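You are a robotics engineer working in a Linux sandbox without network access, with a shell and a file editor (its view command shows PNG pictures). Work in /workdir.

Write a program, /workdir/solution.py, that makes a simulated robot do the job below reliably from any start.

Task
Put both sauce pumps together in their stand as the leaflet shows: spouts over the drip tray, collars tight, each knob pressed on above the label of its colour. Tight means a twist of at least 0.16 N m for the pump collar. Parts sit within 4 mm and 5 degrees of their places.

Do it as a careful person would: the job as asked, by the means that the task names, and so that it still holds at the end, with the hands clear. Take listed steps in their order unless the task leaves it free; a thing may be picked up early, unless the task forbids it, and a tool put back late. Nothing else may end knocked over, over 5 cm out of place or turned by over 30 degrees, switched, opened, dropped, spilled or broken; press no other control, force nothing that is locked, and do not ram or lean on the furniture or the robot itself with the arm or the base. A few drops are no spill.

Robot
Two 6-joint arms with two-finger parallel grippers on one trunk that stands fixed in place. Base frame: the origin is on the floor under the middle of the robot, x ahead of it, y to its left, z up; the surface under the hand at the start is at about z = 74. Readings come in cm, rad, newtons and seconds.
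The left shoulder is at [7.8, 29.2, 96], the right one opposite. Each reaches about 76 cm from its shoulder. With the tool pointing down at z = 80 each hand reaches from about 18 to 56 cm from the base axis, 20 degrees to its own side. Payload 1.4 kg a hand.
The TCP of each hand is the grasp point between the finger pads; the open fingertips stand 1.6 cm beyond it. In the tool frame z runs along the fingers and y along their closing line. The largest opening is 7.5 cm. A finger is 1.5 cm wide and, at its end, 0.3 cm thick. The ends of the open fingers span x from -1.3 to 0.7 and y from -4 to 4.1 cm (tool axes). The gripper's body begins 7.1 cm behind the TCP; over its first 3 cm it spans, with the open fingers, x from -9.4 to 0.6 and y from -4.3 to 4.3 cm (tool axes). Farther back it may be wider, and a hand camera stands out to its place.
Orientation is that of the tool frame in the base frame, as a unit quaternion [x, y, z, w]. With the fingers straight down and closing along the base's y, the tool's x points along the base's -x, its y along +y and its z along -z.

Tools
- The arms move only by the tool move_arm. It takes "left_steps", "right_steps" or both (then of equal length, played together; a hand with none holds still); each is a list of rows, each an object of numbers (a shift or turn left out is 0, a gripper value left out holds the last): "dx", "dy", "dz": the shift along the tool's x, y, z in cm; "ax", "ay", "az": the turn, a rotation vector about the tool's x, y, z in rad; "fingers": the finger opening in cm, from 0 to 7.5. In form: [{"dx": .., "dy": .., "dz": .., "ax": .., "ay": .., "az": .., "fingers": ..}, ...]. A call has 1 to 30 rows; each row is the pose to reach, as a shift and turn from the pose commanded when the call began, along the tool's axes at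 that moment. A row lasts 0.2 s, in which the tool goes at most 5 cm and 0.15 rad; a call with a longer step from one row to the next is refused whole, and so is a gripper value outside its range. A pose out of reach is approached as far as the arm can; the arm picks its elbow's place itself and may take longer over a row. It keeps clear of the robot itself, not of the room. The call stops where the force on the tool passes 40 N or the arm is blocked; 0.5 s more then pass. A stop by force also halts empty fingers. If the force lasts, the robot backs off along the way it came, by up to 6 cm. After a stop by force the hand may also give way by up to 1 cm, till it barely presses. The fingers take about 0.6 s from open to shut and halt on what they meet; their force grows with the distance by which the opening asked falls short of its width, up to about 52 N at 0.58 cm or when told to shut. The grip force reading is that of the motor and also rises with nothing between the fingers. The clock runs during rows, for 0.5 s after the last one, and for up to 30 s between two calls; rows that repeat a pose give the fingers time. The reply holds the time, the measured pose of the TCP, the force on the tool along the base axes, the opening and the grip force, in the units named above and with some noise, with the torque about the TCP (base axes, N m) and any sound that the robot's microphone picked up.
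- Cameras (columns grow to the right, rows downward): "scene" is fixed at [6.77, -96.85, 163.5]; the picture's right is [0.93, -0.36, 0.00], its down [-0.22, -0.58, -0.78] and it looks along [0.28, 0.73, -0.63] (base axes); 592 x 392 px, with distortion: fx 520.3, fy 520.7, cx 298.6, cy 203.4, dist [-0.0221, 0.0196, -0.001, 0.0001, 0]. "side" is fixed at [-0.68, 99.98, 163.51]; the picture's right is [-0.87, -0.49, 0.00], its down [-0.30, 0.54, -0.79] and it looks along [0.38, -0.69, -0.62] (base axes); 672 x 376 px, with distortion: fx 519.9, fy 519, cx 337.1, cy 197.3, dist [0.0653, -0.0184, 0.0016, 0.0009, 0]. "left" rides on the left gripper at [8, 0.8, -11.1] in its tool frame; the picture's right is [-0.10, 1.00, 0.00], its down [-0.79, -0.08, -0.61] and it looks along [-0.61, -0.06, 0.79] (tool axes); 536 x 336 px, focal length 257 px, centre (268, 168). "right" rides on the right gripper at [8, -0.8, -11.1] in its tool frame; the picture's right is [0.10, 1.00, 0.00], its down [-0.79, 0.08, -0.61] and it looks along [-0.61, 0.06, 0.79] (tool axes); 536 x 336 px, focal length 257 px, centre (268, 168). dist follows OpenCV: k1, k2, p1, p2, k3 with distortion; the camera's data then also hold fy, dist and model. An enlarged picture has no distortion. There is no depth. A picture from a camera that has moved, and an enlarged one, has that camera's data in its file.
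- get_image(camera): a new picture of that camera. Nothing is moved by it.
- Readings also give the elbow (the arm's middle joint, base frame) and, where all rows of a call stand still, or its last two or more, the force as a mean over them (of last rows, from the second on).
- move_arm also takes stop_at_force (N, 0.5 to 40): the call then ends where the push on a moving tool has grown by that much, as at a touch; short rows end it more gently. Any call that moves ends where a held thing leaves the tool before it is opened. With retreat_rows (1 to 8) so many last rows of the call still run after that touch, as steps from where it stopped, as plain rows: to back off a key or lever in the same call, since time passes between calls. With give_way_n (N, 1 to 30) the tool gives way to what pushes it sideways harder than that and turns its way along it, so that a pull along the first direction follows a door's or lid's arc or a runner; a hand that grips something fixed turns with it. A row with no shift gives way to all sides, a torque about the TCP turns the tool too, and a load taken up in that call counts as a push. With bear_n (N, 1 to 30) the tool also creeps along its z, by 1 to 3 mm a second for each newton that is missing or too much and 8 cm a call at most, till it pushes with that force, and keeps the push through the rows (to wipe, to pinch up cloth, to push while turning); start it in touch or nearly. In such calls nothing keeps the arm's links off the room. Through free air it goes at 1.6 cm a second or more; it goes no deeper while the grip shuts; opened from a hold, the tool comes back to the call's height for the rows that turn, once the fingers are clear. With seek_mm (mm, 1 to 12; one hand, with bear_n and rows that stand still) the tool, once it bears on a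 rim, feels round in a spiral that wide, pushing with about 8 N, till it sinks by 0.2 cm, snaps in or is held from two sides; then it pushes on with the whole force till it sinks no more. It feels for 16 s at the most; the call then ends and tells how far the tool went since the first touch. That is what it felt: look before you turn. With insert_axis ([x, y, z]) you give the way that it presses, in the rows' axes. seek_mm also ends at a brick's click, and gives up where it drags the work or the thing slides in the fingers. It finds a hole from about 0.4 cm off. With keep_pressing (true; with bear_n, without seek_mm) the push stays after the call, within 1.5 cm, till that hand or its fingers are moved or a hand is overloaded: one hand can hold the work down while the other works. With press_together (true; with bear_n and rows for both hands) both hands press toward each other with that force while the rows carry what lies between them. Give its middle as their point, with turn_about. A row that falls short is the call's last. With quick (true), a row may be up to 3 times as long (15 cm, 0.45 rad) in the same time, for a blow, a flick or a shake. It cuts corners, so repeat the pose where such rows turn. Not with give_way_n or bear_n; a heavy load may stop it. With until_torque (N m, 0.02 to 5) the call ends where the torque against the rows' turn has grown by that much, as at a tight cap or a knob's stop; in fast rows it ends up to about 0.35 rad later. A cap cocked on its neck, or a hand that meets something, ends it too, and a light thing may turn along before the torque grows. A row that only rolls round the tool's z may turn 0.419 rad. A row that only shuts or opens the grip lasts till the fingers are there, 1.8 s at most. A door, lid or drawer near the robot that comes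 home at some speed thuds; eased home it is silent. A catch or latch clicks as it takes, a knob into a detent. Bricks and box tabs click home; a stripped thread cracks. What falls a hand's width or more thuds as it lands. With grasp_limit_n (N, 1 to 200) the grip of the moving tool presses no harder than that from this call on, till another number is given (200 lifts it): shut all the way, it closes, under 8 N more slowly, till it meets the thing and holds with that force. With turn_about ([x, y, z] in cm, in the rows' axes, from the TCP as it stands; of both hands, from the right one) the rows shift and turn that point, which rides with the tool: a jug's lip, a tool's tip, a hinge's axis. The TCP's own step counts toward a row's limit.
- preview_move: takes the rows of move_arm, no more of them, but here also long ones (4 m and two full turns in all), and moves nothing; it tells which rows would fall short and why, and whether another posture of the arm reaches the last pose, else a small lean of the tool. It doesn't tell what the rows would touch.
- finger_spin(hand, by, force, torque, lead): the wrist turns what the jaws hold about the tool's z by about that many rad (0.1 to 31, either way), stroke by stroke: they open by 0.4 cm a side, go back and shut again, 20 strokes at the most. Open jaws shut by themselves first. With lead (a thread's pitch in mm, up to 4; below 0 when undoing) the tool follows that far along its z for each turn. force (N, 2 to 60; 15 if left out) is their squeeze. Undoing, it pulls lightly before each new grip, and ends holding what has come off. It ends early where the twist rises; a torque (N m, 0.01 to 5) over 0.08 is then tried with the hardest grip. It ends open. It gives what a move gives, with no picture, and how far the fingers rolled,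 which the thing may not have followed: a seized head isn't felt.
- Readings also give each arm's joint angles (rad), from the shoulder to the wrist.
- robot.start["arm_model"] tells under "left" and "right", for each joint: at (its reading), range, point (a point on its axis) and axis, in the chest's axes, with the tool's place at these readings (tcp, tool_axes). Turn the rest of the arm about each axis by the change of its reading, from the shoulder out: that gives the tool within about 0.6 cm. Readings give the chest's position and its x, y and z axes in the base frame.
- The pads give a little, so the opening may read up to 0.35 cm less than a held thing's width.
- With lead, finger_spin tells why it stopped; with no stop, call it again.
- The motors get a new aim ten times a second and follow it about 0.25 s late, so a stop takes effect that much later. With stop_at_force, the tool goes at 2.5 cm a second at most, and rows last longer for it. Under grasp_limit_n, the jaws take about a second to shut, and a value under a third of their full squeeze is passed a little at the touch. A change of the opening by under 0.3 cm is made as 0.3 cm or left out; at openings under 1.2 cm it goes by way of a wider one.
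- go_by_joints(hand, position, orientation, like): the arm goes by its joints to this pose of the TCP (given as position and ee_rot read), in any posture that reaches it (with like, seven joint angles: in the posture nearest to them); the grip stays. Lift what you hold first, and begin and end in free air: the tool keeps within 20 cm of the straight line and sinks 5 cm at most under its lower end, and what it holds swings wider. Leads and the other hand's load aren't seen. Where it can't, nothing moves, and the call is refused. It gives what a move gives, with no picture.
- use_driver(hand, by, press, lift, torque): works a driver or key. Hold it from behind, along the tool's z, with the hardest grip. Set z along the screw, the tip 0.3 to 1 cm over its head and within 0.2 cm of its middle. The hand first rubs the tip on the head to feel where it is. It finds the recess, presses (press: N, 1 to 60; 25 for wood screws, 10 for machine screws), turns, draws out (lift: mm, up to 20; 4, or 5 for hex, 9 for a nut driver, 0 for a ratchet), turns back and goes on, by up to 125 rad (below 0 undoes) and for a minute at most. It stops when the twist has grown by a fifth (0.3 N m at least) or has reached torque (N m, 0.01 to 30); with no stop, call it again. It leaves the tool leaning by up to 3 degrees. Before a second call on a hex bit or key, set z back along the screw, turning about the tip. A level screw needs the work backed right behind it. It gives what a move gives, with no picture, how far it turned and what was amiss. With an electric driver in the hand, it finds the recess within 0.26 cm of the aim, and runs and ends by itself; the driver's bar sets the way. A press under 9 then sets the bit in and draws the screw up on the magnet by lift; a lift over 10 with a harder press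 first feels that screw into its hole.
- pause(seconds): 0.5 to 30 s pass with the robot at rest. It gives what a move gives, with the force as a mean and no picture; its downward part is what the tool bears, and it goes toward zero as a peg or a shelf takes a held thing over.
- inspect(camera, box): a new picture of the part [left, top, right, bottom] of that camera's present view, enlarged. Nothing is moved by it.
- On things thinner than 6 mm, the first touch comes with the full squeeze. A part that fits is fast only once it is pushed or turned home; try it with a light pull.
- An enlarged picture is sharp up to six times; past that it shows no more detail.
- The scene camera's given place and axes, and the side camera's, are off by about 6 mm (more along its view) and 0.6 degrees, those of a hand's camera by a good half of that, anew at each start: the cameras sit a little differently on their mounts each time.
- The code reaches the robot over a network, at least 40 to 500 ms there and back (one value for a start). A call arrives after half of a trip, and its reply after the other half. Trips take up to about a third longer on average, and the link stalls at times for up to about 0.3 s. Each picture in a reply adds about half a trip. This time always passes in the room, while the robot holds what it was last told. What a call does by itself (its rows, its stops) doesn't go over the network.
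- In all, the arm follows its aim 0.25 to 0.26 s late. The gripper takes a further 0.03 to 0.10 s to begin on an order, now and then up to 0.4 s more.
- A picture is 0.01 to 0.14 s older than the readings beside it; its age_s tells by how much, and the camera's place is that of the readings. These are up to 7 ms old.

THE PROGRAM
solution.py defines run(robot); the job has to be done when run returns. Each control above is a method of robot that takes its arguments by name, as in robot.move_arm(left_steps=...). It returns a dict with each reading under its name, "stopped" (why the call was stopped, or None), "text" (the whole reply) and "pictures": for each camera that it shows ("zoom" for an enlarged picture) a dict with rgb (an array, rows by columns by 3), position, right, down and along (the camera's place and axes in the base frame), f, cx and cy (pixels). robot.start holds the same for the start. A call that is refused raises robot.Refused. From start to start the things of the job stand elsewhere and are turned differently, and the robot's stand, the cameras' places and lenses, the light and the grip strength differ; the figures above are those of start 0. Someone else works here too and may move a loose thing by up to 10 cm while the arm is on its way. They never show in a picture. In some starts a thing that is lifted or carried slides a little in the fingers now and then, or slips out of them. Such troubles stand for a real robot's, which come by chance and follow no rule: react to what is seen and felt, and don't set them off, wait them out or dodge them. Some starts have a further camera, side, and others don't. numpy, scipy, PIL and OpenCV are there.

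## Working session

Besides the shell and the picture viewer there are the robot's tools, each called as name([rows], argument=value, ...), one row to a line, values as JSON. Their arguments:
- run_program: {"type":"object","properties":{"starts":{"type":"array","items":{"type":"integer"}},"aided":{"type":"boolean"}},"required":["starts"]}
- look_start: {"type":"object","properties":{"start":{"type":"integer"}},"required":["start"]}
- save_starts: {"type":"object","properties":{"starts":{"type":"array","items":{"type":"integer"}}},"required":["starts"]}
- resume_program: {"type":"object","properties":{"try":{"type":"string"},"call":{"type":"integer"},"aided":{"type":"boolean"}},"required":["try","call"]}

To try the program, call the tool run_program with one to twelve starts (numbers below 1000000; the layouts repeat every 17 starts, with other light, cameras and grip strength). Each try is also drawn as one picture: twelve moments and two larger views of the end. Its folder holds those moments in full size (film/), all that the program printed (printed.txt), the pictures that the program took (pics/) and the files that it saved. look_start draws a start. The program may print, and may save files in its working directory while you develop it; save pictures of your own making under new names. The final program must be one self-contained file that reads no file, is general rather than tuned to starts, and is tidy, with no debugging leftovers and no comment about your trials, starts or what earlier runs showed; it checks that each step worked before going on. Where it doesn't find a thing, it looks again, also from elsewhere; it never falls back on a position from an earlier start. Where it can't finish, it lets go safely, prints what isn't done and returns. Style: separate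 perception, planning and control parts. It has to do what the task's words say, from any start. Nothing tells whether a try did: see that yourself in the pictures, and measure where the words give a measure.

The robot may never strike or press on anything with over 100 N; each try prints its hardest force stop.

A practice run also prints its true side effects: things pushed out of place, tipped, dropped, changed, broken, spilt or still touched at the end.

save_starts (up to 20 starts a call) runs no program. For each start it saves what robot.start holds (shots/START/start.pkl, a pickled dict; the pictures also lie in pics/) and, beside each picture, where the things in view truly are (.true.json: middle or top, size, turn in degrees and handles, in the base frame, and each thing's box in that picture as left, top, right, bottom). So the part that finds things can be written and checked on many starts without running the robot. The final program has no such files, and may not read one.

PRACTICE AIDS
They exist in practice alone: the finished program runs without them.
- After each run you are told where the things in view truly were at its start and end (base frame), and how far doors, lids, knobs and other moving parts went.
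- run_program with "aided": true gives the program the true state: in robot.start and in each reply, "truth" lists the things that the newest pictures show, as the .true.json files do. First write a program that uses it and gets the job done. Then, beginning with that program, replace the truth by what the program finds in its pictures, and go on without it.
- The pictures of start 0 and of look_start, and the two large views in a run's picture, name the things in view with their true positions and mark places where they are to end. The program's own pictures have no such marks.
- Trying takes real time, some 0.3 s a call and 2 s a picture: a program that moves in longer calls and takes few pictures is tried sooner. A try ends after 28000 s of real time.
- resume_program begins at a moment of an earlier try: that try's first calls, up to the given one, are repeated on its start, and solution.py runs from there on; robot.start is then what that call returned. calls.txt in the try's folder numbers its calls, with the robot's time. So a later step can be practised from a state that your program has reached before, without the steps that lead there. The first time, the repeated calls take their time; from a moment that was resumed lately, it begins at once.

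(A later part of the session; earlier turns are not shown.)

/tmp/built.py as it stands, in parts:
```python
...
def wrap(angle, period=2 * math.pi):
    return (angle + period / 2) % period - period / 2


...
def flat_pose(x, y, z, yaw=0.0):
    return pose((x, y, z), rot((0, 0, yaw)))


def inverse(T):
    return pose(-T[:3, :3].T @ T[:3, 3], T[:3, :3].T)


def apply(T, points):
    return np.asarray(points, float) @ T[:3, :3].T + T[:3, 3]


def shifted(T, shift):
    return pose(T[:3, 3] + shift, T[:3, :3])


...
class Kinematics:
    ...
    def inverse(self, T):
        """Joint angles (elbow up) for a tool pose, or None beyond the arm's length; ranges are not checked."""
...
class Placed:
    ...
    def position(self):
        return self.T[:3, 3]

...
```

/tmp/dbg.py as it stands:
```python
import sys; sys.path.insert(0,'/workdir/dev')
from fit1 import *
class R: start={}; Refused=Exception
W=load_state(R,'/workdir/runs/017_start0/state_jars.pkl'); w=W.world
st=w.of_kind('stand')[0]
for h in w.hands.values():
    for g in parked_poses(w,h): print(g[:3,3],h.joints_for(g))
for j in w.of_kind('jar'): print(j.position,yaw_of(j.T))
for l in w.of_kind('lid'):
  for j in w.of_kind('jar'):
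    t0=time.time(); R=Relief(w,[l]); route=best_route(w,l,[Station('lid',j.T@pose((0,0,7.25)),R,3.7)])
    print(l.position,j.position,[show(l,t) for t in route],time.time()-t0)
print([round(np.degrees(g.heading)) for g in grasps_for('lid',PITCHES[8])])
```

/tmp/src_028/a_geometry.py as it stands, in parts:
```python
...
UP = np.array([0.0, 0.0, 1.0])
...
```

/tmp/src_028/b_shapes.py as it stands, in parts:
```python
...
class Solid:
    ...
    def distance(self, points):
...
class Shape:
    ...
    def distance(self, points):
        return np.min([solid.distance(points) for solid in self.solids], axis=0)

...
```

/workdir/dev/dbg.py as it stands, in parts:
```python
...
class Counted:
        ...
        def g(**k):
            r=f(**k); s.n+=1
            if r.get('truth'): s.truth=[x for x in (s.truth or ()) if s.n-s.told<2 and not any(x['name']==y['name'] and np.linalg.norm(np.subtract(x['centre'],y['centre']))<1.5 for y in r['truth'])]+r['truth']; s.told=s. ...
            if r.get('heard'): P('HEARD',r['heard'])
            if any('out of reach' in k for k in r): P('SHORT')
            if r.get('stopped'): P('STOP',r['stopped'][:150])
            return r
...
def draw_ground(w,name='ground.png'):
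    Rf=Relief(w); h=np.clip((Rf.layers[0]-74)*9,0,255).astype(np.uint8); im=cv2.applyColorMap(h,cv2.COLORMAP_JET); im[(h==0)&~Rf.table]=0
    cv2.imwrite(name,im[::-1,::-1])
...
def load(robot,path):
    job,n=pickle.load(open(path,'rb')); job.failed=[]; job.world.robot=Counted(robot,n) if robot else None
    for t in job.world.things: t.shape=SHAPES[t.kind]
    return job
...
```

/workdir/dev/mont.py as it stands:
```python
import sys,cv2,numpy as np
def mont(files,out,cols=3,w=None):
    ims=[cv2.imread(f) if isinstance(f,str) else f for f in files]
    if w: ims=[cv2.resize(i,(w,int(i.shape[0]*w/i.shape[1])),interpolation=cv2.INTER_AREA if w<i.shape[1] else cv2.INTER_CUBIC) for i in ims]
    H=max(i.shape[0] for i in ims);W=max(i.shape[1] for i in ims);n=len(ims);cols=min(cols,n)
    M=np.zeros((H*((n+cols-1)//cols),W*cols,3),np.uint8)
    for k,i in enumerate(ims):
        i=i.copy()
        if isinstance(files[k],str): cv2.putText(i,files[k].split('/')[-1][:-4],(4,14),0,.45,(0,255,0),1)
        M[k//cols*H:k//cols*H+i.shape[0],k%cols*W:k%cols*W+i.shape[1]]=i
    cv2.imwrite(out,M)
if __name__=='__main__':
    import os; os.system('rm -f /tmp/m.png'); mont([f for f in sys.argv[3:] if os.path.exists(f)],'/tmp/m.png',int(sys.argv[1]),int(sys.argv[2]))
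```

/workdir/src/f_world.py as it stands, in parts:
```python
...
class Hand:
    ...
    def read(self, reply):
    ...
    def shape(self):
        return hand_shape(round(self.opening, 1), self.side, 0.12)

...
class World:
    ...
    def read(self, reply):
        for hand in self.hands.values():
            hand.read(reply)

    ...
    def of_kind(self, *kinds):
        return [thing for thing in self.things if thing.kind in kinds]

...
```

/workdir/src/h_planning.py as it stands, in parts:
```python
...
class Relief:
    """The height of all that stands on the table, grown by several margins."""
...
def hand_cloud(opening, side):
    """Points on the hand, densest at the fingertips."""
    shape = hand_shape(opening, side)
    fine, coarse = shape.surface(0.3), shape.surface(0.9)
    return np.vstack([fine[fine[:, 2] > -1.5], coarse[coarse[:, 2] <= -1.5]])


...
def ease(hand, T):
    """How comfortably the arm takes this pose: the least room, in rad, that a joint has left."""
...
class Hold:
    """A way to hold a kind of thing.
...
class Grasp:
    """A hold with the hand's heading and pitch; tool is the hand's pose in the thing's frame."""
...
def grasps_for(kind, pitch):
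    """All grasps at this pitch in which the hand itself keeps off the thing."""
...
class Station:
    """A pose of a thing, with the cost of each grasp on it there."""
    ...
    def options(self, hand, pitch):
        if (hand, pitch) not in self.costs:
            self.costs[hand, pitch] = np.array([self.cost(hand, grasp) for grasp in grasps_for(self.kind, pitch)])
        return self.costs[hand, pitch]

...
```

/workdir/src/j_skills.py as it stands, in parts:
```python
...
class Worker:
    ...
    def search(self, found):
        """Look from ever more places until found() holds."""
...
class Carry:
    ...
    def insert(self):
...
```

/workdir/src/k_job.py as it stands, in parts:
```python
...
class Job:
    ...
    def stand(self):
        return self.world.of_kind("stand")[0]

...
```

```bash
cd /workdir; grep -A26 "MOVE tray" runs/034_start22/log.txt | cut -c1-140 | head -28; echo; grep -B6 -A14 "STOP" runs/034_start44/log.txt | cut -c1-140; echo;  grep -B4 -A8 "STOP" runs/034_start38/log.txt | cut -c1-140; ls runs/034_start22/v00[5-7]*| tr '\n' ' '; ls runs/034_start44/v02[89]* | tr '\n' ' '
```

```text
[40] MOVE tray [ 40. -11.  74.] 15 tilt 0 cost 2.8 right p 34 h 15 0 to [47.  2. 74.] 0 t32
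[45]      v46 scrilesi s0.79 u3.6  stan98/91/86/74 jar65/53/39/68 coll87/83/85 jar84 knob99
[45]      v47 scrilesi s0.83 u3.5  tray84/84/80/86
[45]      truth tray [ 0.   -0.01 -0.01] tilt 0 0
[47]      v48 ri s0.91 u1.8  tray91
[50]    closed 0.28 [1.1, 1.5, 0.7]
[56]      v49 scrilesi s0.84 u2.1  stan82/88/88/80
[56]      v50 scrilesi s0.85 u2.0  tray86/78/91/86
[56]      truth tray [ 0.01 -0.04 -0.05] tilt 2 2
[56]    in hand [-0.2   0.03 -0.06] [ 0.53 -0.24 -0.23]
[61]      v51 scrilesi s0.86 u3.2  stan97/72/92/83
[61]      v52 scrilesi s0.84 u3.4  tray84/82/85/84
[61]      truth tray [ 0.03 -0.01  0.  ] tilt 5 5
[61]    in hand [-0.18  0.04 -0.1 ] [ 0.86 -0.35 -0.45]
[63] TROUBLE something holds the hand back
[65] SHORT
[67] MOVE tray [49.  2. 79.] 0 tilt 6 cost 2.8 left p 34 h 0 0 to [47.  2. 74.] 0 t52
[73]      v53 scrilesi s0.79 u2.0  stan86/85/86/86 knob87 jar73/61/78/62 lid90 jar82/54
[73]      v54 scrilesi s0.21 u2.6 REJ tray18/23/21/23
[73]      v55 scrilesi s0.19 u2.9 REJ tray22/19/19/17
[73]      v56 scrilesi s0.23 u2.7 REJ tray40/20/16/16
[73] OFF TRUTH tray [-0.58 -0.02 -0.92] tilt 45 6
[73] TROUBLE the tray is not where it was
[78]      v57 sc s0.84 u1.3  stan94 jar69 lid88 knob87 knob90
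[79]      v58 sc s0.84 u1.1  stan94 jar76 knob89 coll91 rack87
[80]      v59 si s0.72 u1.0  stan71 jar54 lid80 knob79 knob87
[81]      v60 si s0.77 u0.6  stan80 jar62 lid81 knob82 knob85
[83]      v61 le s0.79 u1.1  stan82 jar72 lid77 knob88 rack89

[274] MOVE lid [41.  2. 74.] 100 tilt 0 cost 4.0 right p 54 h 100 0 to [62.  1. 82.] 0 t251
[279]      v107 scrilesi s0.87 u2.3  tray85/79/89 knob88/87/81 coll87/95/78 barr94/94 stan100/89/84/96
[279]      v108 scrilesi s0.78 u2.4  lid83/75/84/67
[279]      truth lid [0. 0. 0.] tilt 0 0
[283]      v109 ri s0.92 u1.7  lid92
[285]    closed 3.49 [1.4, 1.0]
[287] STOP stopped in row 15 (right hand): the held thing left the tool; the commanded pose is now the measured one
[287] TROUBLE the arm was stopped on its way
[292]      v110 sc s0.77 u1.6  jar73 tray47 knob87 coll92 coll89
[292]      v111 sc s0.52 u0.9  lid52
[293]      v112 sc s0.32 u1.2  lid32
[293]    no    lid [47.6  4.2 74. ] tilt 0 0.66 0.52 0.32
[294]      v113 sc s0.76 u0.7  jar67 tray58 knob81 coll82 coll79
[294]      v114 sc s0.62 u1.1  lid62
[295]      v115 sc s0.37 u1.9  lid37
[295]    no    lid [47.6  4.1 74. ] tilt 0 0.70 0.62 0.37
[296]      v116 si s0.76 u0.5  jar77 tray61 knob68 coll83 coll79
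[296]      v117 si s0.98 u0.0  lid98
[297]      v118 si s0.99 u0.3  lid99
[297]    FOUND lid [66.  17.7 74. ] tilt 0 0.79 0.98 0.99
[298]      v119 si s0.80 u0.7  jar81 tray59 knob82 coll87 barr74

[77]      v54 scrilesi s0.75 u2.3  jar82/74/70/74
[77]      truth jar [ 0.06 -0.06 -0.01] tilt 0 0
[80]      v55 le s0.84 u1.7  jar84
[81]    closed 0.26 [1.0]
[82] STOP stopped in row 7 (left hand): the held thing left the tool; the commanded pose is now the measured one
[82] TROUBLE the arm was stopped on its way
[87]      v56 sc s0.84 u1.7  stan84 jar73 tray86 lid78 knob88
[88]      v57 sc s0.85 u0.9  stan91 jar93 tray81 knob87 coll98
[89]      v58 si s0.78 u0.9  stan91 jar68 tray76 lid79 knob88
[90]      v59 si s0.77 u1.2  stan92 jar55 tray76 knob67 coll87
[90]      v60 si s0.77 u1.0  jar77
[91]      v61 si s0.75 u2.5  jar75
[91]    FOUND jar [64.7 19.  74. ] tilt 0 0.76 0.77 0.75
runs/034_start22/v0056_0049.jpg runs/034_start22/v0056_0050.jpg runs/034_start22/v0061_0051.jpg runs/034_start22/v0061_0052.jpg runs/034_start22/v0073_0053.jpg runs/034_start22/v0073_0054.jpg runs/034_start22/v0073_0055.jpg runs/034_start22/v0073_0056.jpg runs/034_start22/v0078_0057.jpg runs/034_start22/v0079_0058.jpg runs/034_start44/v0283_0109.jpg runs/034_start44/v0292_0110.jpg runs/034_start44/v0292_0111.jpg runs/034_start44/v0293_0112.jpg runs/034_start44/v0294_0113.jpg runs/034_start44/v0294_0114.jpg runs/034_start44/v0295_0115.jpg runs/034_start44/v0296_0116.jpg runs/034_start44/v0296_0117.jpg runs/034_start44/v0297_0118.jpg runs/034_start44/v0298_0119.jpg 
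```

```bash
cd /workdir; ls runs/034_start44/film | tail -4; ls runs/034_start22/film | tail -3; sed -n 62,68p runs/034_start22/calls.txt; python3 dev/mont.py 1 1600 runs/034_start22/v0061_0052.jpg runs/034_start22/v0073_0054.jpg; cp /tmp/m.png /tmp/m1.png;  python3 dev/mont.py 4 400 runs/034_start22/v0078_0057.jpg runs/034_start44/v0293_0112.jpg runs/034_start44/v0297_0118.jpg runs/034_start44/v0298_0119.jpg; python3 -c "
import cv2,numpy as np
a=cv2.imread('/tmp/m1.png');b=cv2.imread('/tmp/m.png');cv2.imwrite('/tmp/m.png',np.vstack([a,b]))"
```

```text
08_287s.png
09_361s.png
10_449s.png
11_541s.png
09_402s.png
10_559s.png
11_647s.png
62 73.2 s move_arm
63 78.4 s move_arm
64 80.1 s move_arm
65 81.6 s move_arm
66 82.4 s go_by_joints
67 84.7 s move_arm
68 89.5 s move_arm
```

View /tmp/m.png

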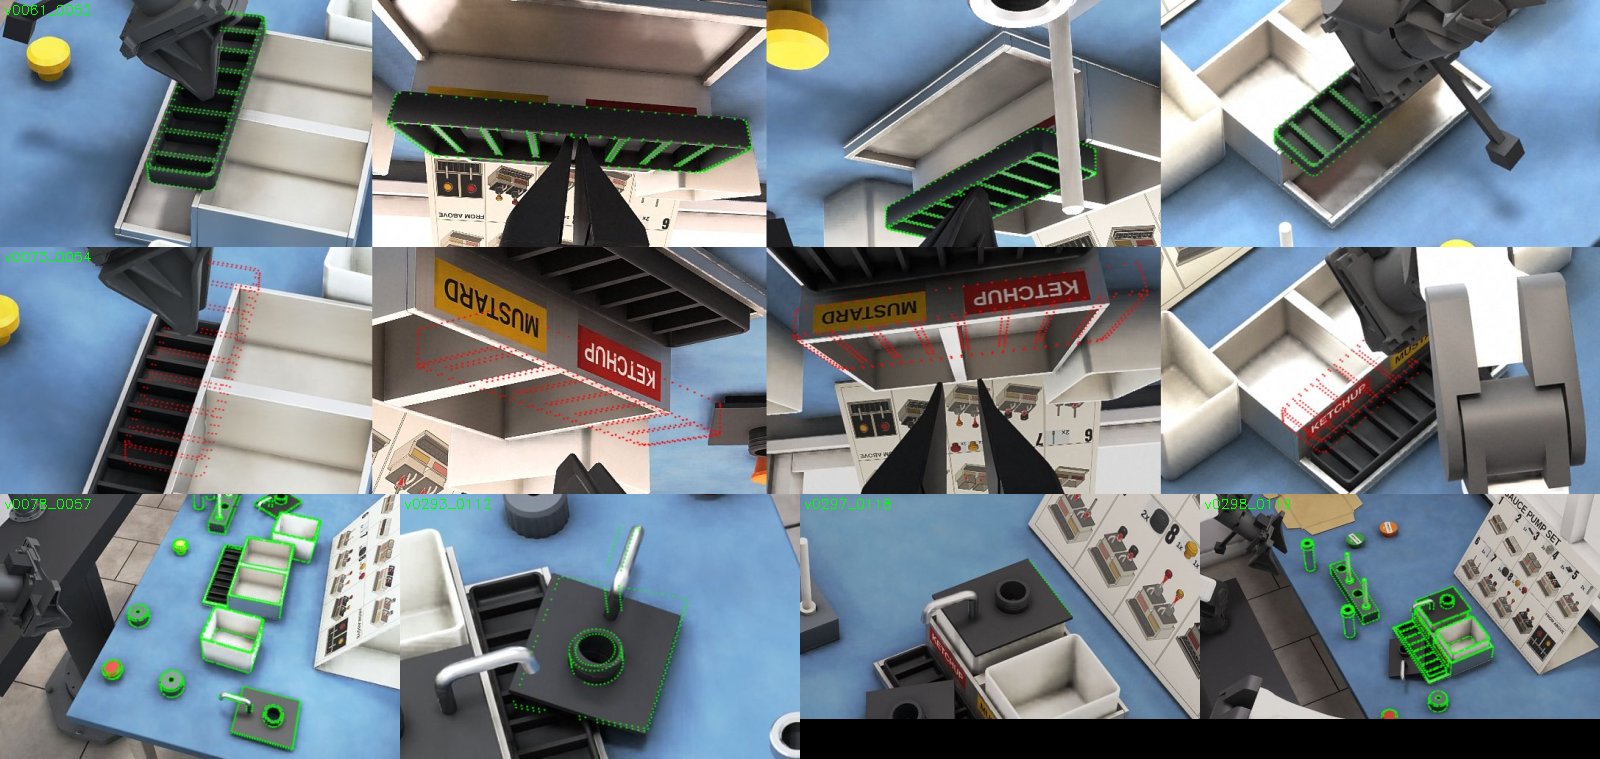

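```bash
cd /workdir; for d in runs/02[789]_* runs/03[0-4]_*; do [ -f $d/log.txt ] && python3 - $d <<'EOF'
import sys,re
L=open(sys.argv[1]+'/log.txt').read().split('\n'); n=0; ev=[]; last=''; k=0
for l in L:
    if ' MOVE ' in l: n+=1; last=l.split()[2]; first=True
    if 'closed' in l: k=int(l[1:l.index(']')])
    if 'left the tool' in l: ev.append(f"OUT {last}#{n} +{int(l[1:l.index(']')])-k} {re.search('row [0-9]+',l).group()}")
    if 'in hand' in l and first:
        first=False; v=[float(x) for x in re.findall(r'-?\d+\.\d*',l.split('in hand')[1])]
        if max(map(abs,v[:3]))>.45 or max(map(abs,v[3:]))>5: ev.append(f'slid {last}#{n} {v}')
    if 'has moved' in l or 'not where it was' in l: ev.append(f'lost {last}#{n}')
print(sys.argv[1][5:],n,'; '.join(ev)[:230])
EOF
done
```

```text
027_start34 18 OUT collar#16 +166 row 25
027_start35 15 
027_start37 14 OUT collar#12 +149 row 29; OUT collar#12 +168 row 20
027_start39 3 lost jar#2
028_start39 19 slid jar#2 [0.08, 0.02, 0.16, -0.7, -5.18, 0.53]
028_start51 14 
028_start53 8 lost tray#2
028_start58 15 
028_start59 10 
028_start60 14 OUT lid#4 +1 row 6
028_start62 15 
028_start63 2 slid jar#2 [0.63, 0.0, -0.82, -1.35, -0.95, 1.6]
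029_start53 0 
030_start53 0 
031_start10 3 
031_start4 3 
031_start6 4 
031_start63 2 
032_start6 0 
033_start6 4 
034_start22 2 lost tray#2
034_start25 13 
034_start29 14 lost jar#2
034_start31 15 
034_start36 14 
034_start38 16 OUT jar#2 +1 row 7
034_start44 7 OUT lid#7 +2 row 15
034_start47 10 lost tray#1
```

```bash
cd /workdir; ls runs/034_start47/*.pkl | tr '\n' ' '; cat > /tmp/t.py <<'EOF'
import sys,glob; sys.path.insert(0,'/workdir/dev')
from dbg import *
for path in sorted(glob.glob('runs/034_start47/state*'))[:4]:
    job=load(None,path); w=job.world
    c=max(w.of_kind('collar'),key=lambda t:t.position[0])
    st=Station('collar',c.T,Relief(w,[c]))
    out=[]
    for h in w.hands.values():
        for p in PITCHES:
            o=st.options(h,p)
            if np.isfinite(o).any(): out.append(f"{h.name[0]} p{np.degrees(p):.0f} h{np.degrees(wrap(grasps_for('collar',p)[o.argmin()].heading)):.0f} c{o.min():.1f}")
    print(path[17:],c.position,job.stand.position,out)
draw_ground(w,'/tmp/g.png')
EOF
timeout 300 python3 /tmp/t.py; python3 dev/mont.py 3 530 runs/034_start47/pics/000_scene.png runs/034_start47/film/11*.png /tmp/g.png
```

```text
runs/034_start47/poor_0041_1.pkl runs/034_start47/poor_0168_2.pkl runs/034_start47/poor_0179_3.pkl runs/034_start47/poor_0199_4.pkl runs/034_start47/state_0037_explored.pkl runs/034_start47/state_0078_tray0.pkl runs/034_start47/state_0114_jar-1.pkl runs/034_start47/state_0148_jar1.pkl runs/034_start47/state_0179_lid1.pkl runs/034_start47/state_0212_lid-1.pkl runs/034_start47/state_0249_barrel-1.pkl runs/034_start47/state_0287_barrel1.pkl runs/034_start47/state_0325_plunger-1.pkl runs/034_start47/state_0364_plunger1.pkl state_0037_explored.pkl [65.91 -2.13 74.  ] [56.52  6.5  73.98] []
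state_0078_tray0.pkl [65.95 -2.13 74.  ] [56.54  6.47 73.98] []
state_0114_jar-1.pkl [65.91 -2.18 73.99] [56.51  6.44 73.98] []
state_0148_jar1.pkl [65.9  -2.21 73.99] [56.51  6.41 73.99] []
```

View /tmp/m.png

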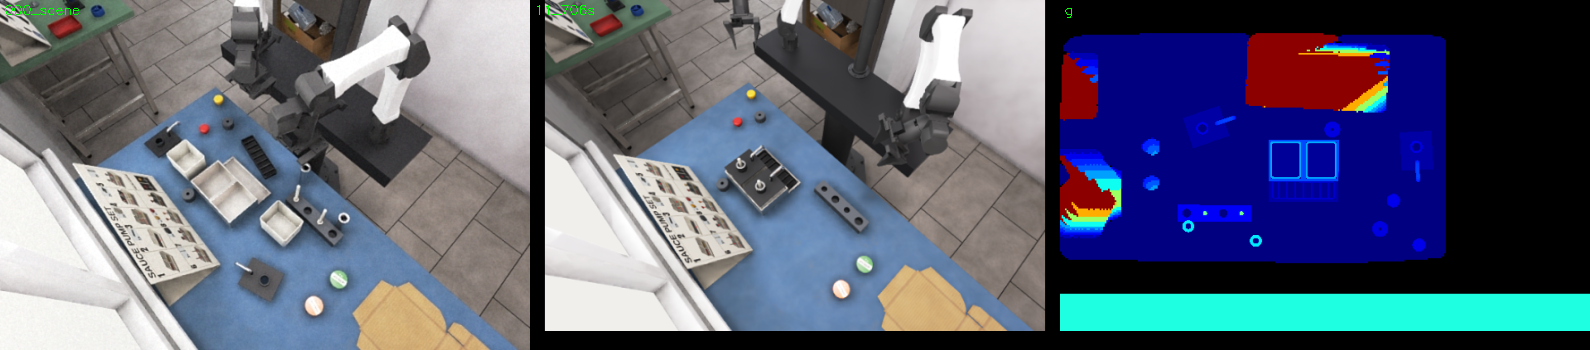

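```bash
cd /workdir; cat > /tmp/t.py <<'EOF'
import sys,glob; sys.path.insert(0,'/workdir/dev')
from dbg import *
for path in ['runs/034_start47/state_0037_explored.pkl','runs/034_start47/state_0364_plunger1.pkl']:
  job=load(None,path); w=job.world
  c=max(w.of_kind('collar'),key=lambda t:t.position[0]); h=w.hands['right']; near=[t for t in w.things if t.kind=='stand' or t in job.fitted.values()]
  for opening,tips in ((6.2,.55),(5.4,.55),(5.4,1.4),(5.2,1.7)):
    best=[]
    cloud=hand_cloud(opening,-1)
    for p in range(26,64,4):
        for hd in range(20,100,5):
            g=Grasp(Hold((0,0),tips,4.6,opening),np.radians(hd),np.radians(p)); T=flat_pose(*c.position)@g.tool
            e=min(ease(h,T),ease(h,shifted(T,3*UP)))
            if e<0: continue
            P_=apply(T,cloud); d=min(min(t.shape.distance(apply(inverse(t.T),P_)).min() for t in near),P_[:,2].min()-74+.0)
            best.append((round(float(d),2),p,hd,round(e,2)))
    print(opening,tips,sorted(best)[::-1][:4])
EOF
timeout 300 python3 /tmp/t.py; sed -n '/def distance/,/^$/p' src/b_shapes.py
```

```text
6.2 0.55 [(-0.16, 54, 20, np.float64(0.36)), (-0.17, 42, 25, np.float64(0.13)), (-0.19, 50, 20, np.float64(0.31)), (-0.19, 46, 25, np.float64(0.24))]
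5.4 0.55 [(-0.15, 46, 30, np.float64(0.23)), (-0.16, 54, 25, np.float64(0.37)), (-0.17, 54, 35, np.float64(0.36)), (-0.18, 42, 20, np.float64(0.13))]
5.4 1.4 [(-0.15, 46, 30, np.float64(0.23)), (-0.16, 54, 25, np.float64(0.37)), (-0.17, 54, 35, np.float64(0.36)), (-0.18, 50, 35, np.float64(0.3))]
5.2 1.7 [(-0.16, 50, 30, np.float64(0.3)), (-0.18, 54, 20, np.float64(0.36)), (-0.18, 42, 20, np.float64(0.12)), (-0.19, 54, 25, np.float64(0.37))]
6.2 0.55 [(-0.18, 46, 25, np.float64(0.24)), (-0.18, 42, 25, np.float64(0.14)), (-0.21, 50, 30, np.float64(0.31)), (-0.22, 54, 30, np.float64(0.37))]
5.4 0.55 [(-0.17, 54, 25, np.float64(0.37)), (-0.18, 46, 30, np.float64(0.24)), (-0.19, 54, 35, np.float64(0.36)), (-0.19, 50, 35, np.float64(0.3))]
5.4 1.4 [(-0.16, 54, 25, np.float64(0.37)), (-0.16, 46, 30, np.float64(0.23)), (-0.17, 54, 35, np.float64(0.36)), (-0.19, 58, 35, np.float64(0.41))]
5.2 1.7 [(-0.16, 50, 30, np.float64(0.31)), (-0.18, 46, 25, np.float64(0.24)), (-0.2, 58, 25, np.float64(0.42)), (-0.2, 54, 25, np.float64(0.37))]
    def distance(self, points):
        p = apply(self.into, points)
        s = np.clip((p[:, 2:] - self.z0) / (self.z1 - self.z0), 0, 1)
        flat = section_distance(self.low + s * (self.high - self.low), p[:, :2])
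        if self.hole is not None:
            flat = np.maximum(flat, -section_distance(self.hole, p[:, :2]))
        tall = np.maximum(self.z0 - p[:, 2], p[:, 2] - self.z1)
        return np.hypot(np.maximum(flat, 0), np.maximum(tall, 0)) + np.minimum(np.maximum(flat, tall), 0)

    def distance(self, points):
        return np.min([solid.distance(points) for solid in self.solids], axis=0)
```

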